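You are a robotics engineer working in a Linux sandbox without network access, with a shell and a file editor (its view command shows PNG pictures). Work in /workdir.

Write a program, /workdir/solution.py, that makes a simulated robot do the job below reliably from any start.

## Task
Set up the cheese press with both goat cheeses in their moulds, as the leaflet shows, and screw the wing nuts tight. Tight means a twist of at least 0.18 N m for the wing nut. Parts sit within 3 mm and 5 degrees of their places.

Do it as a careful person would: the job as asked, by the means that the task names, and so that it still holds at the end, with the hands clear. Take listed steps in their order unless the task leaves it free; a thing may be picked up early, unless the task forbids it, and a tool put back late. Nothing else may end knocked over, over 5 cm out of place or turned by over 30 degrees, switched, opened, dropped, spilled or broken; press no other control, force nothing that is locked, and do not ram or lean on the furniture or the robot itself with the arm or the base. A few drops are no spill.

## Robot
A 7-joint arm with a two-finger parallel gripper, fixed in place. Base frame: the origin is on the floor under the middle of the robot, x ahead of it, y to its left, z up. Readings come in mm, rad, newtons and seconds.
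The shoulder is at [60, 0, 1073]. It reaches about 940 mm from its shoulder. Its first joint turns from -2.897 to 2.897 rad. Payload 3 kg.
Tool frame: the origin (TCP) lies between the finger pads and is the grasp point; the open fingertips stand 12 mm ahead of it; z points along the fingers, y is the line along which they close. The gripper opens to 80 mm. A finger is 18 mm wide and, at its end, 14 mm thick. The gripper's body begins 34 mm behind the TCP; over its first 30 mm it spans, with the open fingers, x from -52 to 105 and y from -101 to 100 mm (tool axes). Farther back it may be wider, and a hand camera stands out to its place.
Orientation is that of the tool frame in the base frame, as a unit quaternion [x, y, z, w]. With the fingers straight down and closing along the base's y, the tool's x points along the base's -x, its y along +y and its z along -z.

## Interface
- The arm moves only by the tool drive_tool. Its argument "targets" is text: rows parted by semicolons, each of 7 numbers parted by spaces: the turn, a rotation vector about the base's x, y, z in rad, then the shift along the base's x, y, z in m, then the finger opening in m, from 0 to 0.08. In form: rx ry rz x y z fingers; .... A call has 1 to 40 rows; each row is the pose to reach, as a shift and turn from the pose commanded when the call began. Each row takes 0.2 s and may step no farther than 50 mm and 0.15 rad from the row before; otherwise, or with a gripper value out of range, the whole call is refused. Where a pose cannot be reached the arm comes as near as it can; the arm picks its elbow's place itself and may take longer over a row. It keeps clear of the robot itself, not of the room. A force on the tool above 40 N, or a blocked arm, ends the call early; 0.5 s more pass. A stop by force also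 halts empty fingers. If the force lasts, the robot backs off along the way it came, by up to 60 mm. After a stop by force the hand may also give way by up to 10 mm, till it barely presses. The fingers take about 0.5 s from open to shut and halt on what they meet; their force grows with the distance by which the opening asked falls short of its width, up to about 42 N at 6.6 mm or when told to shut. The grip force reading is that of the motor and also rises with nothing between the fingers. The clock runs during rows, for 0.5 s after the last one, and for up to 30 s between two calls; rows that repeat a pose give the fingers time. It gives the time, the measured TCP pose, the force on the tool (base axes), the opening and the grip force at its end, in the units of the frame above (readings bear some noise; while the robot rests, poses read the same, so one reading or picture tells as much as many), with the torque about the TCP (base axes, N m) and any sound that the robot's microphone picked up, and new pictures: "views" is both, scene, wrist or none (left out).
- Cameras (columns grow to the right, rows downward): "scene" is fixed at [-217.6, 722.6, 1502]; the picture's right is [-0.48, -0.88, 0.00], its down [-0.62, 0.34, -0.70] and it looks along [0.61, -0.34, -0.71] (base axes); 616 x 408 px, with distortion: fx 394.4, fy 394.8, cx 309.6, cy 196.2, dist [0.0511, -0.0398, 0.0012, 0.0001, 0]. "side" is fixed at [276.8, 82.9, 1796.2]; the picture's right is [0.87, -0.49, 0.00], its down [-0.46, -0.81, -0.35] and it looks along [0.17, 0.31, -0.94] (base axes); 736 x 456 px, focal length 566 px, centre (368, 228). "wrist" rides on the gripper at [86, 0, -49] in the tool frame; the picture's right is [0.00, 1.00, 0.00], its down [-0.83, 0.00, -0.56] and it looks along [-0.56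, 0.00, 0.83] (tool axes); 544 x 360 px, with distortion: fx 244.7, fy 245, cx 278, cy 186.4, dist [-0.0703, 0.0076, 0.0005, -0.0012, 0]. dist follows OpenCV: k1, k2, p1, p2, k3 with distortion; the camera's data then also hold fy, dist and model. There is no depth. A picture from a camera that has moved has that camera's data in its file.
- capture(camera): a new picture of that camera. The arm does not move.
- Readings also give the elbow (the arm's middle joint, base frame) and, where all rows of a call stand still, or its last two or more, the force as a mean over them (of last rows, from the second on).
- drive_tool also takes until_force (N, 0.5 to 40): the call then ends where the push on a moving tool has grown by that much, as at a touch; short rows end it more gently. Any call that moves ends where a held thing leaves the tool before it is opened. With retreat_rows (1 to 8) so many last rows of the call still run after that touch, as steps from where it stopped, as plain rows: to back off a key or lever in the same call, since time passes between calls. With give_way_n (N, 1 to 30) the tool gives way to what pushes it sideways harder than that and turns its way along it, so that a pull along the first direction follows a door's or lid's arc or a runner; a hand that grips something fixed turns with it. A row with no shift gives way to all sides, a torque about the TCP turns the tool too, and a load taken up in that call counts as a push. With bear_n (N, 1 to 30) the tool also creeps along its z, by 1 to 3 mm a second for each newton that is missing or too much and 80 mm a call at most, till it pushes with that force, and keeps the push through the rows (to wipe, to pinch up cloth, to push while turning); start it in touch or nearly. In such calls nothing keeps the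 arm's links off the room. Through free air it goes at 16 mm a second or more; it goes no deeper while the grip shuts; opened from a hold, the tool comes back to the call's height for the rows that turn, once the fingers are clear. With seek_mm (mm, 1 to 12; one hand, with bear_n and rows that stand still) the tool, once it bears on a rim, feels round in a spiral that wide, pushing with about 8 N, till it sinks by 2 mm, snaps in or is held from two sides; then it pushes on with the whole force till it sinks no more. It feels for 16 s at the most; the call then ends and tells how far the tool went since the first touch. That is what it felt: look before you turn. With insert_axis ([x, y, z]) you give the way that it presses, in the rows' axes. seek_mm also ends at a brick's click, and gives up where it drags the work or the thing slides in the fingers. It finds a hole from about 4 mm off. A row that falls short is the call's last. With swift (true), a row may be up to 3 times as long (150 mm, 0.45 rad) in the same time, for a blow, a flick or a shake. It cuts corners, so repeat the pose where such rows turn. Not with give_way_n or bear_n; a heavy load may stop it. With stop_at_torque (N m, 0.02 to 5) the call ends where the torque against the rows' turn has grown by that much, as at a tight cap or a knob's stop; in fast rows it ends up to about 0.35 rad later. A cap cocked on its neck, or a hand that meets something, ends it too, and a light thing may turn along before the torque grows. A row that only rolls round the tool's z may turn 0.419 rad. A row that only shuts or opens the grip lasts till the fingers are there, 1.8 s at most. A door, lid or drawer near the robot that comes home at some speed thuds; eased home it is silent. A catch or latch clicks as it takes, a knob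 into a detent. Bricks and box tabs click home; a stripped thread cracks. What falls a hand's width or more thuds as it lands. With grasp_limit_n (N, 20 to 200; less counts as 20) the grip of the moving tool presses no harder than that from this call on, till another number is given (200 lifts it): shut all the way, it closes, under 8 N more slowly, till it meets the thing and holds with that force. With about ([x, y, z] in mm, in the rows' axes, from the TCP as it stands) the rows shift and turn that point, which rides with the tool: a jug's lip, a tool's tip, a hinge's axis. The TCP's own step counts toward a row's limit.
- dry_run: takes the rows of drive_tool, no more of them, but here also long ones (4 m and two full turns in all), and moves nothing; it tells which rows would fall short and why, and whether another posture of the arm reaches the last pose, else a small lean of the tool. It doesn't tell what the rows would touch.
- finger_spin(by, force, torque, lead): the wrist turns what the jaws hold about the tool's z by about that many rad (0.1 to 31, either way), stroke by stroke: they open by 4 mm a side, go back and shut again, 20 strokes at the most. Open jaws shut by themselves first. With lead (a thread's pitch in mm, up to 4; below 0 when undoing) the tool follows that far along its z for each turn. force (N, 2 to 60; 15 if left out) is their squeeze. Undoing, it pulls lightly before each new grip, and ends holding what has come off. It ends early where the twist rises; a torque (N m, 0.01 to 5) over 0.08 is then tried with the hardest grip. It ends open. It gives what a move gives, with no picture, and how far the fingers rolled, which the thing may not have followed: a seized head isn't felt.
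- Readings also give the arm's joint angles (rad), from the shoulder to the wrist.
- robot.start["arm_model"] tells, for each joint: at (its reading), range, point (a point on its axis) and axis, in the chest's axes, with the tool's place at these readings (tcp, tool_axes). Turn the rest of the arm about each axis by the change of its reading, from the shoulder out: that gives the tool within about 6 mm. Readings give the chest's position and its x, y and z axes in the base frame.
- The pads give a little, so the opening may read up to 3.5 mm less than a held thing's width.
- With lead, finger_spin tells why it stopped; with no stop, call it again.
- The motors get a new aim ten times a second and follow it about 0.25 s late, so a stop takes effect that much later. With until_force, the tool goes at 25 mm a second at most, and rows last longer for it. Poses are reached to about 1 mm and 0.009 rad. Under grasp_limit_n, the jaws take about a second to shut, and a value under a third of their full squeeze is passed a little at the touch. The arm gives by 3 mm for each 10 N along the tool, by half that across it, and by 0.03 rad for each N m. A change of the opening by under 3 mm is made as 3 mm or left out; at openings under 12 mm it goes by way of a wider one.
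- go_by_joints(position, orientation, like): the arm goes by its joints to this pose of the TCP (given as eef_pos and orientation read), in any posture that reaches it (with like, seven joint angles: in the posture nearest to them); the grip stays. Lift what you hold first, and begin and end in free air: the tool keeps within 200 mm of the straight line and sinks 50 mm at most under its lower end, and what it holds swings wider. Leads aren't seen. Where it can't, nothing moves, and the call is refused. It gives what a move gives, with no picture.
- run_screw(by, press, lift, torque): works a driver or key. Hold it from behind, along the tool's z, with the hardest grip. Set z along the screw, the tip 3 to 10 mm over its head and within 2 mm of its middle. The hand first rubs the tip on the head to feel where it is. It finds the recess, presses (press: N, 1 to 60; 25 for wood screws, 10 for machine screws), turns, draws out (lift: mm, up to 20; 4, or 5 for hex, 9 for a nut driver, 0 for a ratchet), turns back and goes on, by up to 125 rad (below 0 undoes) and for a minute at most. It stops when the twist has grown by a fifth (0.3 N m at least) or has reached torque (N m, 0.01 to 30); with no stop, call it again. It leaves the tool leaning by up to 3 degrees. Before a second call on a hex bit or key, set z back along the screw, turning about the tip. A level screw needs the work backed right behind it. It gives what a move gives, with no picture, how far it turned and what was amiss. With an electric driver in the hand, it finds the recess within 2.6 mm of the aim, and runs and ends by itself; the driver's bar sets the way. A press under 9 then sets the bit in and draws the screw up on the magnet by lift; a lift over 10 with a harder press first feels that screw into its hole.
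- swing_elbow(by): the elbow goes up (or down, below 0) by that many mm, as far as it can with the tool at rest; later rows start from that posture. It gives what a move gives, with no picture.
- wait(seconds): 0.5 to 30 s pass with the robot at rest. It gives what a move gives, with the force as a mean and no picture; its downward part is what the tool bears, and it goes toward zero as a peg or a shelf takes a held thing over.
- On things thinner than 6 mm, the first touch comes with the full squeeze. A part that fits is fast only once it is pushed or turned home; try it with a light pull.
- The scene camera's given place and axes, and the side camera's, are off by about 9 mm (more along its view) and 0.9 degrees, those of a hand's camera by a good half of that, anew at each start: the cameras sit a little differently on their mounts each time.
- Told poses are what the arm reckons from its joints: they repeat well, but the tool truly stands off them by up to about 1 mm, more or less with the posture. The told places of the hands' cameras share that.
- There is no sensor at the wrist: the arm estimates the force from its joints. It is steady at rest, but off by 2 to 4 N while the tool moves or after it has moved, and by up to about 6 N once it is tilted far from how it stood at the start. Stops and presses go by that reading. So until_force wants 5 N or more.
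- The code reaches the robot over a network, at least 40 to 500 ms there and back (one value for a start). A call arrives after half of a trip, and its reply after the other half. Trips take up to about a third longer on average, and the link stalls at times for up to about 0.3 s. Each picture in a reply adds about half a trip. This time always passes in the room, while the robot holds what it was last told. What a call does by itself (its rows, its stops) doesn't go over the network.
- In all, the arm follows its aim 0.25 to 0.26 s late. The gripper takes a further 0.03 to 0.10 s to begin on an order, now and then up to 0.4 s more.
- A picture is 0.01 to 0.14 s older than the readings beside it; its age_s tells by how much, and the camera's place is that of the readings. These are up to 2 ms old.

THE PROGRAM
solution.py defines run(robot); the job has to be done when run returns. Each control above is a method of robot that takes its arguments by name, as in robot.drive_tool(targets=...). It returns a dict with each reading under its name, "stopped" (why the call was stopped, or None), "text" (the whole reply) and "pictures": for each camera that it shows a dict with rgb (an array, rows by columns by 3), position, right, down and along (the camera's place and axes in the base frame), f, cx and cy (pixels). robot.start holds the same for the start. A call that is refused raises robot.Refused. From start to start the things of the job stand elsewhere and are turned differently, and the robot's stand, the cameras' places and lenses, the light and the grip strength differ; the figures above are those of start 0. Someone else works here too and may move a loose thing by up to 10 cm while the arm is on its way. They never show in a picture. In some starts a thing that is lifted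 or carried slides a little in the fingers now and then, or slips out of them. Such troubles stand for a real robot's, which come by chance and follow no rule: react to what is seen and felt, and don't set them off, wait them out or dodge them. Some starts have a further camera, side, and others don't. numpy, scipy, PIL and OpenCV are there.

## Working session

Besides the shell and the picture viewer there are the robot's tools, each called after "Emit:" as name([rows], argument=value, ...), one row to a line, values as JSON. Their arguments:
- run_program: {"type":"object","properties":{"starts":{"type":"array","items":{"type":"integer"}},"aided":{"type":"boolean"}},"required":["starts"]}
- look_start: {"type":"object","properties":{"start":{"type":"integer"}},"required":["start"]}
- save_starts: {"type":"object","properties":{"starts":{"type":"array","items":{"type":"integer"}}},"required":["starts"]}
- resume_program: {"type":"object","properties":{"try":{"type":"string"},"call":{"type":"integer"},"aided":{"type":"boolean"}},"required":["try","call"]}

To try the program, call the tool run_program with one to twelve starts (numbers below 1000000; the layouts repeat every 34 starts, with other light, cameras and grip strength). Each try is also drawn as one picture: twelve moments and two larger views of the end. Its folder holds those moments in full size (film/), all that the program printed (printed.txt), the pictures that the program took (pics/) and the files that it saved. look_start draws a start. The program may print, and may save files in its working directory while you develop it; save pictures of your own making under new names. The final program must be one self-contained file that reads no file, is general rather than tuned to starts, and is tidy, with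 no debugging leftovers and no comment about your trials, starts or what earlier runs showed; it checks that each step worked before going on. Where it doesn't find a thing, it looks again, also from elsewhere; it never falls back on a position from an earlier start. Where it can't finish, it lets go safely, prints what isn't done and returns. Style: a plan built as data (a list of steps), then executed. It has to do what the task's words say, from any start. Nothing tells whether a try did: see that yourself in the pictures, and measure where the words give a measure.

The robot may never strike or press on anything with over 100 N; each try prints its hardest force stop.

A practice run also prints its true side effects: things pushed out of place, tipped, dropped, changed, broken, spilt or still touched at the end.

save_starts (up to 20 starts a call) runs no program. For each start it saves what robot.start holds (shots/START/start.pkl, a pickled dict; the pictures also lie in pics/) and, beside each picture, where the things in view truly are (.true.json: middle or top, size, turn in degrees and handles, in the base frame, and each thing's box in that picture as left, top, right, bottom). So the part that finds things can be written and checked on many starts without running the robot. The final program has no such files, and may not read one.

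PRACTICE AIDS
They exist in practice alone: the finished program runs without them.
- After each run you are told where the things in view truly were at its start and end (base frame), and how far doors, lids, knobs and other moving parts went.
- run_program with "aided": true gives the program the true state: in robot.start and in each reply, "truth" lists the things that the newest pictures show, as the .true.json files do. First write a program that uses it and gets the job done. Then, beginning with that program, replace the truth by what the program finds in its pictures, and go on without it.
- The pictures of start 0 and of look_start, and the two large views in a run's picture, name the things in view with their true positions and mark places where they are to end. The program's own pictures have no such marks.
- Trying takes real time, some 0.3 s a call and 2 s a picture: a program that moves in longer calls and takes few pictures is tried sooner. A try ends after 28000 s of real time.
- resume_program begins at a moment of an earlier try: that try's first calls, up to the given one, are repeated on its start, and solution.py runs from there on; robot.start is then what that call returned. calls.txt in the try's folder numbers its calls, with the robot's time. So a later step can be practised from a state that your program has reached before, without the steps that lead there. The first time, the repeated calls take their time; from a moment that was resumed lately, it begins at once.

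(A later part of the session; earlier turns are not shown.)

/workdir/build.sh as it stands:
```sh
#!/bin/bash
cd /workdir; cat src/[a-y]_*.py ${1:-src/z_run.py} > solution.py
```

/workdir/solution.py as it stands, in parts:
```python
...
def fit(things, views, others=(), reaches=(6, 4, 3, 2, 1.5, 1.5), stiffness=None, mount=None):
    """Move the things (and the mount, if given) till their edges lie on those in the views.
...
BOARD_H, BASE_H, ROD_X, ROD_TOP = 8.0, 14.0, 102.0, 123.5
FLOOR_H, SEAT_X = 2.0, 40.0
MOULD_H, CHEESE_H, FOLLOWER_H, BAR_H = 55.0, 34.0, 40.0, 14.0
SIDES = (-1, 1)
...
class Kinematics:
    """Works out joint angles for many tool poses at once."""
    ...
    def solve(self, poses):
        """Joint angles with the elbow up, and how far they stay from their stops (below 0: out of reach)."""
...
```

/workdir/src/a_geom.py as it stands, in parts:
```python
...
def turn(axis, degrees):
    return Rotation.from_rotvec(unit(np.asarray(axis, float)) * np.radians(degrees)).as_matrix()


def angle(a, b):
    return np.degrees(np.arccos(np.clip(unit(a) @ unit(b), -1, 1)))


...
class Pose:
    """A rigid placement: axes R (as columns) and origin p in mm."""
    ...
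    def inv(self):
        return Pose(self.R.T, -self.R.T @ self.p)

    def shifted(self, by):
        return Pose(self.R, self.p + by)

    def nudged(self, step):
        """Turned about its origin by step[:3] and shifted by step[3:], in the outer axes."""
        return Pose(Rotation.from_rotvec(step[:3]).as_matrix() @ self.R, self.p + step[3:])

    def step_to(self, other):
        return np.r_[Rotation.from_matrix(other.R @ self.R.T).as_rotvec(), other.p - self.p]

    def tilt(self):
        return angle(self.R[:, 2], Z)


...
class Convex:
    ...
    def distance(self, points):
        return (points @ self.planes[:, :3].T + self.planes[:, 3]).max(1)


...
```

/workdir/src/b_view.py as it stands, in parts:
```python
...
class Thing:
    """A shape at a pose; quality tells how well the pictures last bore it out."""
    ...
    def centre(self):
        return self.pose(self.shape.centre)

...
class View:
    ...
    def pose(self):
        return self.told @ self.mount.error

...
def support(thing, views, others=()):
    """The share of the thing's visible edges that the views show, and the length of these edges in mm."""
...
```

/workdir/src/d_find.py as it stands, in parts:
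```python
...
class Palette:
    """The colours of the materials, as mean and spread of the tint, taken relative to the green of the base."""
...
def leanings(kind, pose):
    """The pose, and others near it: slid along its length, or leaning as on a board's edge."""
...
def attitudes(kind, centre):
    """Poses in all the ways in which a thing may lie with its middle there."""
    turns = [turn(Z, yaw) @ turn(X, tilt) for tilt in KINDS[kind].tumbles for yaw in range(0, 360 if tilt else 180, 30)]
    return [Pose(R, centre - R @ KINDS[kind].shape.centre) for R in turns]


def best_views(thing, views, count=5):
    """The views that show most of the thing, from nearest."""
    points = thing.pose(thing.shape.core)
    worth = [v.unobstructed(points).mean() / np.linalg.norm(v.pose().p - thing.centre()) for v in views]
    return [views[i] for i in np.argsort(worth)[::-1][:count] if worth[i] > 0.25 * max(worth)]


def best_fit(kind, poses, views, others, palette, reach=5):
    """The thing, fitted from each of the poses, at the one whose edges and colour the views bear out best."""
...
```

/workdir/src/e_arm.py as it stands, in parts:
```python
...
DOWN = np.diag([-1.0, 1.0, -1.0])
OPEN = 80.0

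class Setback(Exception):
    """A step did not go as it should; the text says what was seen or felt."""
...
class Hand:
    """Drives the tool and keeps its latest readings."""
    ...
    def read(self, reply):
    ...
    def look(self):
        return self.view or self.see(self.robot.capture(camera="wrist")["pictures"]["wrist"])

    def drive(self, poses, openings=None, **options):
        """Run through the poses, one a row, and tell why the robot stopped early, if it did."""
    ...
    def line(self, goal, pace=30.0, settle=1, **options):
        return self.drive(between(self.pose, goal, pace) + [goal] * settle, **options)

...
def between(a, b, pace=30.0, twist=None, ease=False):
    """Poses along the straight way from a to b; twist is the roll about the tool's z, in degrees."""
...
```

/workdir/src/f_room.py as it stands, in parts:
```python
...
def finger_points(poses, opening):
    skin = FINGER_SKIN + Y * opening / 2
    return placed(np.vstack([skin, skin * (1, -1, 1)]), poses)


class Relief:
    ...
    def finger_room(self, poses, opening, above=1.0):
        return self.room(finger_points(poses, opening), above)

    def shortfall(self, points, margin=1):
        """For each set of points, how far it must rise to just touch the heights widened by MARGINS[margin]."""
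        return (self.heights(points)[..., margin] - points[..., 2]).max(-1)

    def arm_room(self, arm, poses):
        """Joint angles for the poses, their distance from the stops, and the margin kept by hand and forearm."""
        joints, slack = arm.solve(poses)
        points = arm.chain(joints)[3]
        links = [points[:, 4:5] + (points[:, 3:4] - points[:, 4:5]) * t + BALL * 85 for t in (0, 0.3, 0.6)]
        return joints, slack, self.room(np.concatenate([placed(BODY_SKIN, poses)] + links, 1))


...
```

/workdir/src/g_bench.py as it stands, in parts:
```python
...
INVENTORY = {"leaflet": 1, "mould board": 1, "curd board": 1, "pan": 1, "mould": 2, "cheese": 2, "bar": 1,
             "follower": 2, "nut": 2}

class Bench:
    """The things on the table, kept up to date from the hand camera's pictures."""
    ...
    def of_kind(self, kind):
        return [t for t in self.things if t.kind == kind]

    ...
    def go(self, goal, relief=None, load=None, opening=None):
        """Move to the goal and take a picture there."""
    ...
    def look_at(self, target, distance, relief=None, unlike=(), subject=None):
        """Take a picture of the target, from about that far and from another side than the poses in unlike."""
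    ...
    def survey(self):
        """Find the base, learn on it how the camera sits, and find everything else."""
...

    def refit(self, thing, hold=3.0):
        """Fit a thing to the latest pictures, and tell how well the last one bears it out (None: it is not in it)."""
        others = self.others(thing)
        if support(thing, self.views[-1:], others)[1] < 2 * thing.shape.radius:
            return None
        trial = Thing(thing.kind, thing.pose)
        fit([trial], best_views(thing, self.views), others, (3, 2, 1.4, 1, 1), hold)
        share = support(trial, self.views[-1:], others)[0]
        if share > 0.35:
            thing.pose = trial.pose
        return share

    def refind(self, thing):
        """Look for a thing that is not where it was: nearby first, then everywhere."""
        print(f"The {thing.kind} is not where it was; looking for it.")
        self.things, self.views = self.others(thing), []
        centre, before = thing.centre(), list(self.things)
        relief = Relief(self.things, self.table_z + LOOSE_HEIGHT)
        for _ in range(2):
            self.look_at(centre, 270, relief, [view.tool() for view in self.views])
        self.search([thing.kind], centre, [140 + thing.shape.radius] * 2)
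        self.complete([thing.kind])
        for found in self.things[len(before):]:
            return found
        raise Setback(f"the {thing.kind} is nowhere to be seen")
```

```bash
cd /workdir && cat > src/h_grips.py <<'E'


# ---------------------------------------------------------------- ways to hold the parts

class Grip:
    """The tool's pose in a part's frame, the width that it holds there, and how little it is liked."""

    def __init__(self, pose, width, cost=0.0, gap=7.0):
        self.pose, self.width, self.cost, self.opening = pose, width, cost, width + 2 * gap


def pinch(x, y, tips, yaw, pitch):
    """Fingers from above, leaning by pitch about the line on which they close, with their lowest corner at tips."""
    R, lean = turn(Z, yaw) @ DOWN @ turn(Y, pitch), np.radians(pitch)
    return Pose(R, (x, y, tips + 7 * np.cos(lean) + 9 * abs(np.sin(lean))) - 5 * R[:, 2])


def round_grips(width, tips, steepest):
    return [Grip(pinch(0, 0, tips, yaw, pitch), width, (pitch / 18) ** 2)
            for yaw in range(0, 360, 15) for pitch in range(-steepest, steepest + 1, 10)]


GRIPS = {
    "pan": [Grip(pinch(x, side * 38, 6, yaw, pitch), 2, (pitch / 15) ** 2 + abs(x) / 3, gap)
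            for x in (0, -4, 4) for side in SIDES for yaw in (0, 180) for pitch in range(-40, 41, 10) for gap in (6, 3.5)],
    "mould": round_grips(56, MOULD_H - 18, 60),
    "cheese": round_grips(46, CHEESE_H - 14, 60),
    "follower": round_grips(22, FOLLOWER_H - 15, 60),
    "bar": [Grip(pinch(x * side, 0, 3, 90 + 90 * side, pitch), 30, (pitch / 15) ** 2 + abs(x + 28) / 20)
            for x in range(-56, 57, 14) for side in SIDES for pitch in range(-40, 41, 10)],
}
E
cat > src/i_moves.py <<'E'


# ---------------------------------------------------------------- picking up and putting down

class Mover:
    """Carries one part at a time."""

    def __init__(self, bench):
        self.bench, self.hand = bench, bench.hand
        self.held = self.in_hand = self.grip = None

    def strain(self, tools, opening, relief):
        """A cost for each tool pose: low where there is room and the joints are free, infinite where it can't be."""
        fingers = relief.finger_room(tools, opening)
        slack, room = relief.arm_room(self.hand.arm, tools)[1:]
        cost = 6 / fingers.clip(1) + 15 / room.clip(1) + 0.35 / slack.clip(0.01, 0.8)
        return np.where((fingers >= 1.5) & (room >= 4.5) & (slack > 0.03), cost, np.inf)

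    def landing(self, seats, in_hand, width, relief, drop):
        """The cheapest of the seats for a part so held: its cost, its index, and the tool's pose for letting go."""
        tools = [seat @ in_hand.inv() for seat in seats]
        rises = (relief.shortfall(finger_points(tools, width + RELEASE)) + 2).clip(0, drop)
        tools = [tool.shifted(Z * rise) for tool, rise in zip(tools, rises)]
        costs = self.strain(tools, width + RELEASE, relief) + rises / 10
        return costs.min(), costs.argmin(), tools[costs.argmin()]

    def choose(self, thing, grips, seats, drop):
        """The grip that serves best both to take the thing and to put it on one of the seats, if any does."""
        around, without = self.bench.relief(), self.bench.relief(thing)
        costs = np.array([grip.cost for grip in grips])
        for opening in {grip.opening for grip in grips}:
            group = [i for i, grip in enumerate(grips) if grip.opening == opening]
            costs[group] += self.strain([thing.pose @ grips[i].pose for i in group], opening, around)
        best, choice = np.inf, None
        for i in np.argsort(costs)[:120]:
            if costs[i] + 2 < best:
                cost = costs[i] + self.landing(seats, grips[i].pose.inv(), grips[i].width, without, drop)[0]
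                if cost < best:
                    best, choice = cost, grips[i]
        return choice

    def take(self, thing, grip):
        hand, bench = self.hand, self.bench
        tool = thing.pose @ grip.pose
        rise = thing.pose(thing.shape.corners)[:, 2].max() + 14 - finger_points([tool], grip.opening)[..., 2].min()
        bench.go(tool.shifted(Z * rise), opening=grip.opening)
        bench.review(thing)
        tool = thing.pose @ grip.pose
        if hand.drive(between(hand.pose, tool.shifted(Z * (rise - 3)), 10) + between(tool.shifted(Z * (rise - 3)), tool, 10)
                      + [tool], until_force=8):
            raise Setback(f"the fingers met something on their way down to the {thing.kind}")
        bench.views = []
        self.squeeze(thing.kind, grip.width)
        if not -4.5 < hand.width - grip.width < 2.5:
            raise Setback(f"the fingers closed to {hand.width:.0f} mm on the {thing.kind}, not to {grip.width:.0f} mm")
        self.held, self.grip, self.in_hand = thing, grip, hand.pose.inv() @ thing.pose
        bench.things.remove(thing)
        stopped = hand.line(hand.pose.shifted(Z * 20), 6)
        if stopped:
            raise Setback(f"the {thing.kind} did not come up ({stopped})")

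    def squeeze(self, kind, width):
        if kind == "cheese":
            self.hand.grip(width - 2, 3)
        else:
            self.hand.grip(0, grasp_limit_n=20 if kind == "mould" else 200)

    def examine(self):
        """See from the latest picture how the held part sits in the fingers."""
        thing, view = self.held, self.hand.look()
        thing.pose = self.hand.pose @ self.in_hand
        fit([thing], [view], (), (3, 2, 1.4, 1, 1), hold=8)
        thing.quality = support(thing, [view])[0]
        self.in_hand = self.hand.pose.inv() @ thing.pose

    def put(self, seats, guides, drop=0.0, force=12.0):
        """Lower the held part onto the best of its seats; seats() follows the guides as they are seen afresh."""
        hand, bench, thing = self.hand, self.bench, self.held
        relief = bench.relief()
        cost, index, tool = self.landing(seats(), self.in_hand, self.grip.width, relief, drop)
        if cost == np.inf:
            raise Setback(f"the {thing.kind} can't be put down as it is held")
        load = self.in_hand(thing.shape.skin)
        rise = max(relief.shortfall(tool(load), 4), 0) + 8
        bench.go(tool.shifted(Z * rise), relief, load)
        self.examine()
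        for guide in guides:
            bench.refit(guide, 20, [thing])
        tool = self.landing([seats()[index]], self.in_hand, self.grip.width, bench.relief(), drop)[2]
        above = tool.shifted(Z * (hand.pose.p[2] - tool.p[2]))
        hand.line(above, 8, settle=0)
        hand.line(tool.shifted(-Z * (1.0 if drop < 20 else 0)), 8, until_force=force)
        return hand.pose.p[2] - tool.p[2], seats()[index]

    def let_go(self, seat):
        hand, thing = self.hand, self.held
        hand.grip(self.grip.width + RELEASE)
        thing.pose, self.held, self.bench.views = seat, None, []
        self.bench.things.append(thing)
        hand.line(hand.pose.shifted(Z * 45), 12, views="wrist")
        self.bench.views.append(hand.look())
E
python3 - <<'E'
s=open('/workdir/src/g_bench.py').read()
a=s.index("    def refit"); b=s.index("    def refind")
s=s[:a]+'''    def refit(self, thing, hold=3.0, held=()):
        """Fit a thing to the pictures, and tell how well the latest bears it out (None: it does not show there)."""
        others = self.others(thing) + list(held)
        if support(thing, self.views[-1:], others)[1] < 2 * thing.shape.radius:
            return None
        trial = Thing(thing.kind, thing.pose)
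        fit([trial], best_views(thing, self.views), others, (3, 2, 1.4, 1, 1), hold)
        share = support(trial, self.views[-1:], others)[0]
        if share > 0.35:
            thing.pose = trial.pose
        return share

    def review(self, thing):
        """Check in the latest picture that the thing is where it was."""
        share = self.refit(thing)
        if share is not None and share < 0.4:
            raise Setback(f"the {thing.kind} is not where it was")

    def inspect(self, thing):
        """Look at a thing closely from two sides and return it as it now stands."""
        self.views = []
        for _ in range(2):
            self.look_at(thing.centre(), 130 + 0.6 * thing.shape.radius, None, [v.tool() for v in self.views], thing)
        upright = KINDS[thing.kind].sections and thing.pose.tilt() < 40
        poses = leanings(thing.kind, thing.pose) if upright else [thing.pose] + attitudes(thing.kind, thing.centre())
        found = best_fit(thing.kind, poses, self.views, self.others(thing), self.palette)
        thing.pose, thing.quality = found.pose, found.quality
        return thing

'''+s[b:]
open('/workdir/src/g_bench.py','w').write(s)
s=open('/workdir/src/e_arm.py').read()
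s=s.replace("OPEN = 80.0","OPEN, RELEASE = 80.0, 9.0")
open('/workdir/src/e_arm.py','w').write(s)
E
cat > dev/trace.py <<'E'


# ---- dev only: record every call, log, checkpoints
import pickle as _pk, time as _tm, sys as _sys, os as _os
_LOG=open('log.txt','w'); _T0=_tm.time()
def log(*a):
    print('%4.0f'%(_tm.time()-_T0),*a,file=_LOG,flush=True)
def f1(v): return '['+' '.join('%.1f'%x for x in np.ravel(v))+']'
def fp(a,b):
    s=a.step_to(b); return 'd'+f1(s[3:])+' r'+f1(np.degrees(s[:3]))
class Rec:
    def __init__(s,robot,n=0):
        s.robot,s.start,s.Refused,s.n,s.tape,s.truth=robot,robot.start,robot.Refused,n,[('start',{},robot.start)],[]
    def __getattr__(s,name):
        def call(**k):
            s.n+=1
            r=getattr(s.robot,name)(**k); s.tape.append((name,k,r))
            if r.get('truth'): s.truth=r['truth']
            o={a:b for a,b in k.items() if a!='targets'}
            rows=k['targets'].count(';')+1 if 'targets' in k else ''
            if 'eef_pos' in r: log(f'#{s.n}',name[:5],rows,o or '','t%.0f'%r['time_s'],f1(r['eef_pos']),'F'+f1(r['wrist_force']),'M%.2f'%r['moment'][2],'w%.1f g%.1f'%(r['grip_width'],r['gripper_force']),'q3 %.2f q7 %.2f'%(r['joint angles'][2],r['joint angles'][6]),r['stopped'] or '',*[f'{a}={r[a]}' for a in r if 'sound' in a])
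            return r
        return call
    def save(s): _pk.dump(s.tape,open('tape.pkl','wb'))
_NAMES={'cheese press base':'base','whey pan':'pan','cheese mould':'mould','fresh goat cheese':'cheese','wooden follower':'follower','pressure bar':'bar','wing nut':'nut'}
def versus(rec,t):
    c=[x for x in rec.truth if _NAMES.get(x['name'])==t.kind]
    if not c: return ''
    x=min(c,key=lambda x:np.linalg.norm(x['centre']-t.centre()))
    return 'err'+f1(t.centre()-x['centre'])+' tilt %.1f/%d'%(t.pose.tilt(),x['tilt'])
def save_state(rec,bench,name,**extra):
    h=bench.hand
    _pk.dump(dict(n=rec.n,start={k:v for k,v in getattr(rec,'first',rec.start).items() if k!='pictures'},things=[(t.kind,t.pose.R,t.pose.p,t.quality,getattr(t,'fixed',False)) for t in bench.things],mount=(h.mount.error.R,h.mount.error.p),bias=(h.bias.R,h.bias.p),opening=h.opening,green=bench.palette.green,tints=bench.palette.tints,table_z=bench.table_z,**extra),open(f'state_{name}.pkl','wb'))
    log('STATE',name,'call',rec.n)
def load_state(robot,path):
    S=_pk.load(open(path,'rb')); rec=Rec(robot,S['n']); rec.first=S['start']; rec.start=S['start']; hand=Hand(rec); hand.mount.error=Pose(*S['mount']); hand.bias=Pose(*S['bias']); hand.opening=S['opening']; hand.read(robot.start)
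    bench=Bench(hand); bench.palette.green,bench.palette.tints,bench.table_z=S['green'],S['tints'],S['table_z']
    for k,R,p,q,fx in S['things']:
        t=Thing(k,Pose(R,p)); t.quality,t.fixed=q,fx; bench.things.append(t)
    bench.base=bench.of_kind('base')[0]
    return rec,bench,S
E
cat > dev/exp1.py <<'E'
def transfer(rec,bench,mover,thing,seats,guides,drop=0):
    p0=thing.pose; bench.inspect(thing); log('INSPECT',thing.kind,'q%.2f'%thing.quality,fp(p0,thing.pose),versus(rec,thing))
    grip=mover.choose(thing,GRIPS[thing.kind],seats(),drop); p0=thing.pose
    log('GRIP',f1(grip.pose.p),'pitch %.0f'%angle(grip.pose.R[:,2],-Z))
    mover.take(thing,grip); log('TAKEN',fp(p0,thing.pose)); h0=mover.in_hand
    gap,seat=mover.put(seats,guides,drop); log('PUT gap %.1f'%gap,'q%.2f'%thing.quality,'inhand',fp(h0,mover.in_hand))
    mover.let_go(seat); q=bench.refit(thing); log('AFTER',q,fp(seat,thing.pose),versus(rec,thing)); thing.fixed=True
def run(robot):
    rec=Rec(robot); hand=Hand(rec); bench=Bench(hand); mover=Mover(bench)
    try:
        bench.survey(); log('mount',fp(Pose(),hand.mount.error),[(t.kind,round(t.quality,2)) for t in bench.things],versus(rec,bench.base)); save_state(rec,bench,'survey')
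        B=bench.base; loose=lambda k:min((t for t in bench.of_kind(k) if not getattr(t,'fixed',0)),key=lambda t:np.linalg.norm(t.pose.p-hand.arm.shoulder))
        spin=lambda p,step:[p@Pose(turn(Z,a)) for a in range(0,360,step)]
        transfer(rec,bench,mover,loose('pan'),lambda:spin(B.pose@Pose(p=Z*BASE_H),180),[B]); save_state(rec,bench,'pan')
        M=[]
        for s in SIDES:
            M.append(loose('mould')); transfer(rec,bench,mover,M[-1],lambda:spin(B.pose@Pose(p=(s*SEAT_X,0,BASE_H+FLOOR_H)),15),[B])
        save_state(rec,bench,'moulds')
        over=lambda m,z:spin(Pose(p=(*m.pose(Z*MOULD_H)[:2],B.pose.p[2]+BASE_H+FLOOR_H+z)),15)
        for m in M: transfer(rec,bench,mover,loose('cheese'),lambda:over(m,0),[m],45)
        save_state(rec,bench,'cheeses')
        for m in M: transfer(rec,bench,mover,loose('follower'),lambda:over(m,CHEESE_H),[m],10)
        save_state(rec,bench,'followers')
        transfer(rec,bench,mover,loose('bar'),lambda:spin(B.pose@Pose(p=Z*(BASE_H+FLOOR_H+CHEESE_H+FOLLOWER_H)),180),[B])
        save_state(rec,bench,'bar')
    except Exception:
        import traceback; print(traceback.format_exc()[-900:])
    rec.save()
E
cat dev/trace.py dev/exp1.py > tmp/main.py; ./build.sh tmp/main.py; python3 -c "import solution"; rm -f log.txt
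```

```text
(no output)
```

Emit:
run_program(starts=[0], aided=true)

```text
start 0: the program ran to its end; ended at 48 s after 11 calls; force stops 0; side effects: none; picture: runs/007_start0/film.png
truly, at the start (base frame, mm): cheese press base middle [511.0, 395.0, 802.0], turned -42.0 degrees; whey pan middle [197.0, 634.0, 757.0], turned -74.0 degrees; cheese mould middle [337.0, 665.0, 775.0], turned -127.0 degrees; fresh goat cheese middle [634.0, 223.0, 765.0], turned -45.0 degrees; wooden follower middle [827.0, 294.0, 768.0], turned 76.0 degrees; cheese mould middle [412.0, 576.0, 775.0], turned -87.0 degrees; fresh goat cheese middle [697.0, 160.0, 765.0], turned -45.0 degrees; wooden follower middle [745.0, 351.0, 768.0], turned 27.0 degrees; pressure bar middle [411.0, 701.0, 763.0], turned -45.0 degrees; wing nut middle [692.0, 285.0, 757.0], turned 172.0 degrees; wing nut middle [742.0, 114.0, 749.0], turned 64.0 degrees
truly, at the end (base frame, mm): cheese press base middle [511.0, 395.0, 802.0], turned -42.0 degrees; whey pan middle [197.0, 634.0, 757.0], turned -74.0 degrees; cheese mould middle [337.0, 665.0, 775.0], turned -127.0 degrees; fresh goat cheese middle [634.0, 223.0, 765.0], turned -45.0 degrees; wooden follower middle [827.0, 294.0, 768.0], turned 76.0 degrees; cheese mould middle [412.0, 576.0, 775.0], turned -87.0 degrees; fresh goat cheese middle [697.0, 160.0, 765.0], turned -45.0 degrees; wooden follower middle [745.0, 351.0, 768.0], turned 27.0 degrees; pressure bar middle [411.0, 701.0, 763.0], turned -45.0 degrees; wing nut middle [692.0, 285.0, 757.0], turned 172.0 degrees; wing nut middle [742.0, 114.0, 749.0], turned 64.0 degrees; cheese press leaflet middle [749.0, 605.0, 873.0], turned -47.0 degrees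; mould board middle [344.0, 634.0, 748.0], turned -45.0 degrees; curd board middle [718.0, 245.0, 744.0], turned -45.0 degrees
('mount',fp(Pose(),hand.mount.error),[(t.kind,round(t.quality,2)) for t in bench.things],versus(rec,bench.base)); save_state(rec,bench,'survey')
                                                                                                                                         ~~~~~~~~~~^^^^^^^^^^^^^^^^^^^^
  File "solution.py", line 1165, in save_state
    _pk.dump(dict(n=rec.n,start={k:v for k,v in getattr(rec,'first',rec.start).items() if k!='pictures'},things=[(t.kind,t.pose.R,t.pose.p,t.quality,getattr(t,'fixed',False)) for t in bench.things],mount=(h.mount.error.R,h.mount.error.p),bias=(h.bias.R,h.bias.p),opening=h.opening,green=bench.palette.green,tints=bench.palette.tints,table_z=bench.table_z,**extra),open(f'state_{name}.pkl','wb'))
                                                ^^^^^^^^^^^^^^^^^^^^^^^^^^^^^^^^^^^^
AttributeError: 'function' object has no attribute 'items'
```

```bash
cd /workdir && cat runs/007_start0/log.txt | cut -c1-220; sed -i "s/getattr(rec,'first',rec.start)/rec.start/; s/rec.first=S\['start'\]; //" dev/trace.py; cat > mk.sh <<'E'
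#!/bin/bash
cd /workdir; cat dev/trace.py $1 > tmp/main.py; ./build.sh tmp/main.py; (cd tmp; python3 -c "import sys; sys.path.insert(0,'..'); import solution"); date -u
E
chmod +x mk.sh; ./mk.sh dev/exp1.py
```

```text
   1 #1 drive 4  t2 [402.0 -69.4 1100.3] F[1.4 -2.0 0.6] M0.01 w80.1 g0.1 q3 -0.02 q7 -0.19 
   5 #2 drive 10 {'views': 'wrist'} t4 [475.6 111.2 1129.9] F[0.5 -1.2 -0.4] M0.02 w80.1 g0.1 q3 0.22 q7 -0.07 
  10 #3 drive 9 {'views': 'wrist'} t8 [588.4 196.2 1054.9] F[2.4 -0.6 -0.4] M0.05 w80.1 g0.1 q3 0.30 q7 0.01 
  15 #4 drive 13 {'views': 'wrist'} t12 [415.0 320.8 1055.0] F[1.0 -1.5 0.4] M-0.10 w80.1 g0.0 q3 0.46 q7 -0.08 
  19 #5 drive 13 {'views': 'wrist'} t16 [258.7 475.9 1055.6] F[0.4 -0.6 1.0] M0.07 w80.1 g0.0 q3 0.69 q7 -0.05 
  24 #6 drive 27 {'views': 'wrist'} t23 [409.1 592.9 1049.8] F[1.3 0.4 0.5] M0.13 w80.1 g0.0 q3 0.69 q7 -2.42 
  28 #7 drive 15 {'views': 'wrist'} t27 [599.5 363.2 1050.9] F[1.7 -1.4 0.0] M0.16 w80.1 g0.1 q3 0.55 q7 -2.54 
  32 #8 drive 14 {'views': 'wrist'} t31 [777.9 167.4 1050.4] F[0.6 -2.2 0.2] M0.10 w80.1 g0.0 q3 0.35 q7 -2.48 
  43 #9 drive 18 {'views': 'wrist'} t40 [535.1 376.2 909.0] F[2.0 -0.4 0.9] M0.02 w80.1 g0.0 q3 0.43 q7 -1.64 
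  47 #10 drive 17 {'views': 'wrist'} t44 [487.4 374.5 909.3] F[0.9 0.0 0.3] M0.04 w80.1 g0.1 q3 0.20 q7 0.06 
  50 #11 drive 13 {'views': 'wrist'} t48 [512.6 435.0 906.5] F[2.5 -0.5 0.4] M0.01 w80.1 g0.1 q3 0.06 q7 1.10 
  79 mount d[1.6 2.0 5.5] r[-0.0 -0.0 -0.5] [('base', np.float64(0.69)), ('leaflet', np.float64(0.89)), ('mould board', np.float64(0.54)), ('curd board', np.float64(0.81)), ('pan', np.float64(0.66)), ('mould', np.float64
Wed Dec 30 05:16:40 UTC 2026
```

Emit:
run_program(starts=[0], aided=true)

```text
start 0: the program ran to its end; ended at 47 s after 11 calls; force stops 0; side effects: none; picture: runs/008_start0/film.png
truly, at the start (base frame, mm): cheese press base middle [511.0, 395.0, 802.0], turned -42.0 degrees; whey pan middle [197.0, 634.0, 757.0], turned -74.0 degrees; cheese mould middle [337.0, 665.0, 775.0], turned -127.0 degrees; fresh goat cheese middle [634.0, 223.0, 765.0], turned -45.0 degrees; wooden follower middle [827.0, 294.0, 768.0], turned 76.0 degrees; cheese mould middle [412.0, 576.0, 775.0], turned -87.0 degrees; fresh goat cheese middle [697.0, 160.0, 765.0], turned -45.0 degrees; wooden follower middle [745.0, 351.0, 768.0], turned 27.0 degrees; pressure bar middle [411.0, 701.0, 763.0], turned -45.0 degrees; wing nut middle [692.0, 285.0, 757.0], turned 172.0 degrees; wing nut middle [742.0, 114.0, 749.0], turned 64.0 degrees
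truly, at the end (base frame, mm): cheese press base middle [511.0, 395.0, 802.0], turned -42.0 degrees; whey pan middle [197.0, 634.0, 757.0], turned -74.0 degrees; cheese mould middle [337.0, 665.0, 775.0], turned -127.0 degrees; fresh goat cheese middle [634.0, 223.0, 765.0], turned -45.0 degrees; wooden follower middle [827.0, 294.0, 768.0], turned 76.0 degrees; cheese mould middle [412.0, 576.0, 775.0], turned -87.0 degrees; fresh goat cheese middle [697.0, 160.0, 765.0], turned -45.0 degrees; wooden follower middle [745.0, 351.0, 768.0], turned 27.0 degrees; pressure bar middle [411.0, 701.0, 763.0], turned -45.0 degrees; wing nut middle [692.0, 285.0, 757.0], turned 172.0 degrees; wing nut middle [742.0, 114.0, 749.0], turned 64.0 degrees; cheese press leaflet middle [749.0, 605.0, 873.0], turned -47.0 degrees; mould board middle [344.0, 634.0, 748.0], turned -45.0 degrees; curd board middle [718.0, 245.0, 744.0], turned -45.0 degrees
                ~~~~~~~~~~~~~^^^^^^^
  File "solution.py", line 981, in inspect
    self.look_at(thing.centre(), 130 + 0.6 * thing.shape.radius, None, [v.tool() for v in self.views], thing)
    ~~~~~~~~~~~~^^^^^^^^^^^^^^^^^^^^^^^^^^^^^^^^^^^^^^^^^^^^^^^^^^^^^^^^^^^^^^^^^^^^^^^^^^^^^^^^^^^^^^^^^^^^^
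  File "solution.py", line 879, in look_at
    relief = relief or self.relief()
                       ~~~~~~~~~~~^^
  File "solution.py", line 859, in relief
    return Relief(self.others(without), self.table_z)
  File "solution.py", line 774, in __init__
    high = np.where((roof >= high - 0.01) & (hollow.distance(
                    ~~~~~~~~~~~~~~~~~~~~~~^~~~~~~~~~~~~~~~~~~
        thing.pose.inv()(np.dstack([xy, high - 3]))) < -0.5), floor, high)
        ~~~~~~~~~~~~~~~~~~~~~~~~~~~~~~~~~~~~~~~~~~~~~~~~~~~~
ValueError: operands could not be broadcast together with shapes (82,122) (82,18)
```

```bash
cd /workdir && tail -n +12 runs/008_start0/log.txt | cut -c1-200
```

```text
  70 mount d[1.6 2.0 5.5] r[-0.0 -0.0 -0.5] [('base', np.float64(0.7)), ('leaflet', np.float64(0.9)), ('mould board', np.float64(0.53)), ('curd board', np.float64(0.81)), ('pan', np.float64(0.67)), ('
  70 STATE survey call 11
```

```bash
cd /workdir && sed -i 's/return (points @ self.planes\[:, :3\].T + self.planes\[:, 3\]).max(1)/return (points @ self.planes[:, :3].T + self.planes[:, 3]).max(-1)/' src/a_geom.py && cat > dev/mock.py <<'E'
# kinematic mock: runs the program's logic with perfect knowledge and blank pictures
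import sys,pickle,os,time,numpy as np
os.chdir('/workdir/tmp'); sys.path.insert(0,'/workdir')
import solution as S
from solution import Pose,Rotation,Z,X,Y,turn
class Mock:
    class Refused(Exception): pass
    def __init__(s,start,now=None):
        s.start=now or start; s.arm=S.Kinematics(start); r=s.start; s.pose=Pose(Rotation.from_quat(r['orientation']).as_matrix(),r['eef_pos']); s.w=80.; s.t=0; s.block=0; s.worst=9
        s.pic=dict(pickle.load(open('/workdir/shots/0/start.pkl','rb'))['pictures']['wrist']); s.pic['rgb']=s.pic['rgb']*0+128; s.pics=0
    def reply(s,views=None,stopped=None):
        q,sl=s.arm.solve([s.pose]); r={'time_s':s.t,'eef_pos':list(s.pose.p),'orientation':list(Rotation.from_matrix(s.pose.R).as_quat()),'grip_width':s.w,'gripper_force':0,'wrist_force':[0,0,0],'moment':[0,0,0],'joint angles':list(q[0]),'stopped':stopped,'text':'','pictures':{}}
        if sl[0]<0: print('UNREACHABLE',s.pose.p)
        if views:
            c=s.pose@S.NOMINAL_MOUNT; s.pics+=1; r['pictures']['wrist']=dict(s.pic,position=c.p,right=c.R[:,0],down=c.R[:,1],along=c.R[:,2])
        return r
    def capture(s,camera): return s.reply(camera)
    def wait(s,seconds): s.t+=seconds; return s.reply()
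    def drive_tool(s,targets,views=None,**k):
        rows=np.array([r.split() for r in targets.split(';')],float); assert len(rows)<=40; prev=s.pose
        for r in rows:
            p=s.pose.nudged(r[:6]*(1,1,1,1e3,1e3,1e3)); d=prev.step_to(p); a=np.linalg.norm(d[:3]); roll=abs(d[:3]@p.R[:,2])>0.999*a
            assert np.linalg.norm(d[3:])<=50 and a<=(0.419 if roll else 0.15) and 0<=r[6]<=.08,(d,r); prev=p
        s.pose=p; s.w=max(rows[-1,6]*1000,s.block); s.t+=.2*len(rows)+.8
        if rows[-1,6]*1000>s.block+3: s.block=0
        return s.reply(views)
def stub(robot):
    S.support=lambda *a,**k:(0.8,1000.); S.fit=lambda *a,**k:None; S.Palette.match=lambda *a:1.0
    sq=S.Mover.__dict__.get('_sq') or S.Mover.squeeze; S.Mover._sq=sq
    def squeeze(self,kind,width): robot.block=width-1; return sq(self,kind,width)
    S.Mover.squeeze=squeeze
if __name__=='__main__':
    tape=pickle.load(open(sys.argv[1]+'/tape.pkl','rb')); n=int(sys.argv[2])
    robot=Mock(pickle.load(open('/workdir/shots/0/start.pkl','rb')),[r for a,k,r in tape][n]); stub(robot); t=time.time(); S.run(robot); print('mock done',robot.t,robot.pics,time.time()-t)
E
python3 - <<'E'
s=open('/workdir/dev/exp1.py').read()
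s=s.replace("rec=Rec(robot); hand=Hand(rec); bench=Bench(hand); mover=Mover(bench)","rec,bench,S=load_state(robot,'/workdir/runs/008_start0/state_survey.pkl'); hand=bench.hand; mover=Mover(bench)")
import re
s=re.sub(r"        bench.survey\(\).*\n","",s)
open('/workdir/dev/exp1.py','w').write(s)
E
./mk.sh dev/exp1.py; python3 dev/mock.py /workdir/runs/008_start0 11; grep -v '#' tmp/log.txt | cut -c1-150 | grep -v -e INSPECT -e AFTER -e TAKEN
```

```text
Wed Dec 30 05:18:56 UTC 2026
mock done 225.00000000000006 40 16.7055025100708
   1 GRIP [0.9 38.0 19.4] pitch 10
   2 PUT gap -1.0 q0.80 inhand d[-0.0 0.0 -0.0] r[0.0 -0.0 -0.0]
   2 STATE pan call 22
   3 GRIP [0.0 0.0 49.0] pitch 0
   3 PUT gap -1.0 q0.80 inhand d[0.0 0.0 0.0] r[0.0 -0.0 -0.0]
   5 GRIP [0.0 0.0 49.0] pitch 0
   5 PUT gap -1.0 q0.80 inhand d[0.0 0.0 0.0] r[0.0 -0.0 -0.0]
   5 STATE moulds call 44
   8 GRIP [0.0 0.0 32.0] pitch 0
   9 PUT gap -0.0 q0.80 inhand d[0.0 0.0 0.0] r[-0.0 -0.0 -0.0]
  11 GRIP [0.0 0.0 32.0] pitch 0
  12 PUT gap 0.0 q0.80 inhand d[-0.0 0.0 0.0] r[-0.0 0.0 -0.0]
  12 STATE cheeses call 66
  13 GRIP [0.0 0.0 37.0] pitch 0
  13 PUT gap -1.0 q0.80 inhand d[0.0 -0.0 0.0] r[0.0 0.0 -0.0]
  15 GRIP [-0.2 -0.8 38.4] pitch 10
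  15 PUT gap -1.0 q0.80 inhand d[-0.0 0.0 0.0] r[0.0 -0.0 0.0]
  15 STATE followers call 88
  16 GRIP [27.1 0.0 16.4] pitch 10
  17 PUT gap -1.0 q0.80 inhand d[0.0 0.0 0.0] r[0.0 0.0 0.0]
  17 STATE bar call 99
```

```bash
cd /workdir && sed -i 's/abs(x + 28) \/ 20/abs(x - 28) \/ 20/' src/h_grips.py && ./mk.sh dev/exp1.py
```

```text
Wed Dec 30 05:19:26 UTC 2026
```

Emit:
resume_program(try="008_start0", call=11, aided=true)

```text
start 0: the program ran to its end; ended at 316 s after 88 calls; force stops 0; side effects: none; picture: runs/009_start0/film.png
truly, at the start (base frame, mm): cheese press base middle [511.0, 395.0, 802.0], turned -42.0 degrees; whey pan middle [197.0, 634.0, 757.0], turned -74.0 degrees; cheese mould middle [337.0, 665.0, 775.0], turned -127.0 degrees; fresh goat cheese middle [634.0, 223.0, 765.0], turned -45.0 degrees; wooden follower middle [827.0, 294.0, 768.0], turned 76.0 degrees; cheese mould middle [412.0, 576.0, 775.0], turned -87.0 degrees; fresh goat cheese middle [697.0, 160.0, 765.0], turned -45.0 degrees; wooden follower middle [745.0, 351.0, 768.0], turned 27.0 degrees; pressure bar middle [411.0, 701.0, 763.0], turned -45.0 degrees; wing nut middle [692.0, 285.0, 757.0], turned 172.0 degrees; wing nut middle [742.0, 114.0, 749.0], turned 64.0 degrees
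truly, at the end (base frame, mm): cheese press base middle [511.0, 395.0, 802.0], turned -42.0 degrees; whey pan middle [511.0, 395.0, 764.0], turned -42.0 degrees; cheese mould middle [543.0, 368.0, 786.0], turned -43.0 degrees; fresh goat cheese middle [480.0, 424.0, 780.0], turned -33.0 degrees; wooden follower middle [543.0, 369.0, 817.0], turned 165.0 degrees; cheese mould middle [480.0, 424.0, 786.0], turned 123.0 degrees; fresh goat cheese middle [545.0, 369.0, 780.0], turned 82.0 degrees; wooden follower middle [480.0, 424.0, 817.0], turned -177.0 degrees; pressure bar middle [511.0, 395.0, 844.0], turned 138.0 degrees; wing nut middle [695.0, 285.0, 757.0], turned 172.0 degrees; wing nut middle [742.0, 114.0, 749.0], turned 64.0 degrees; mould board middle [344.0, 634.0, 748.0], turned -45.0 degrees; curd board middle [718.0, 245.0, 744.0], turned -45.0 degrees; cheese press leaflet middle [749.0, 605.0, 873.0], turned -47.0 degrees
```

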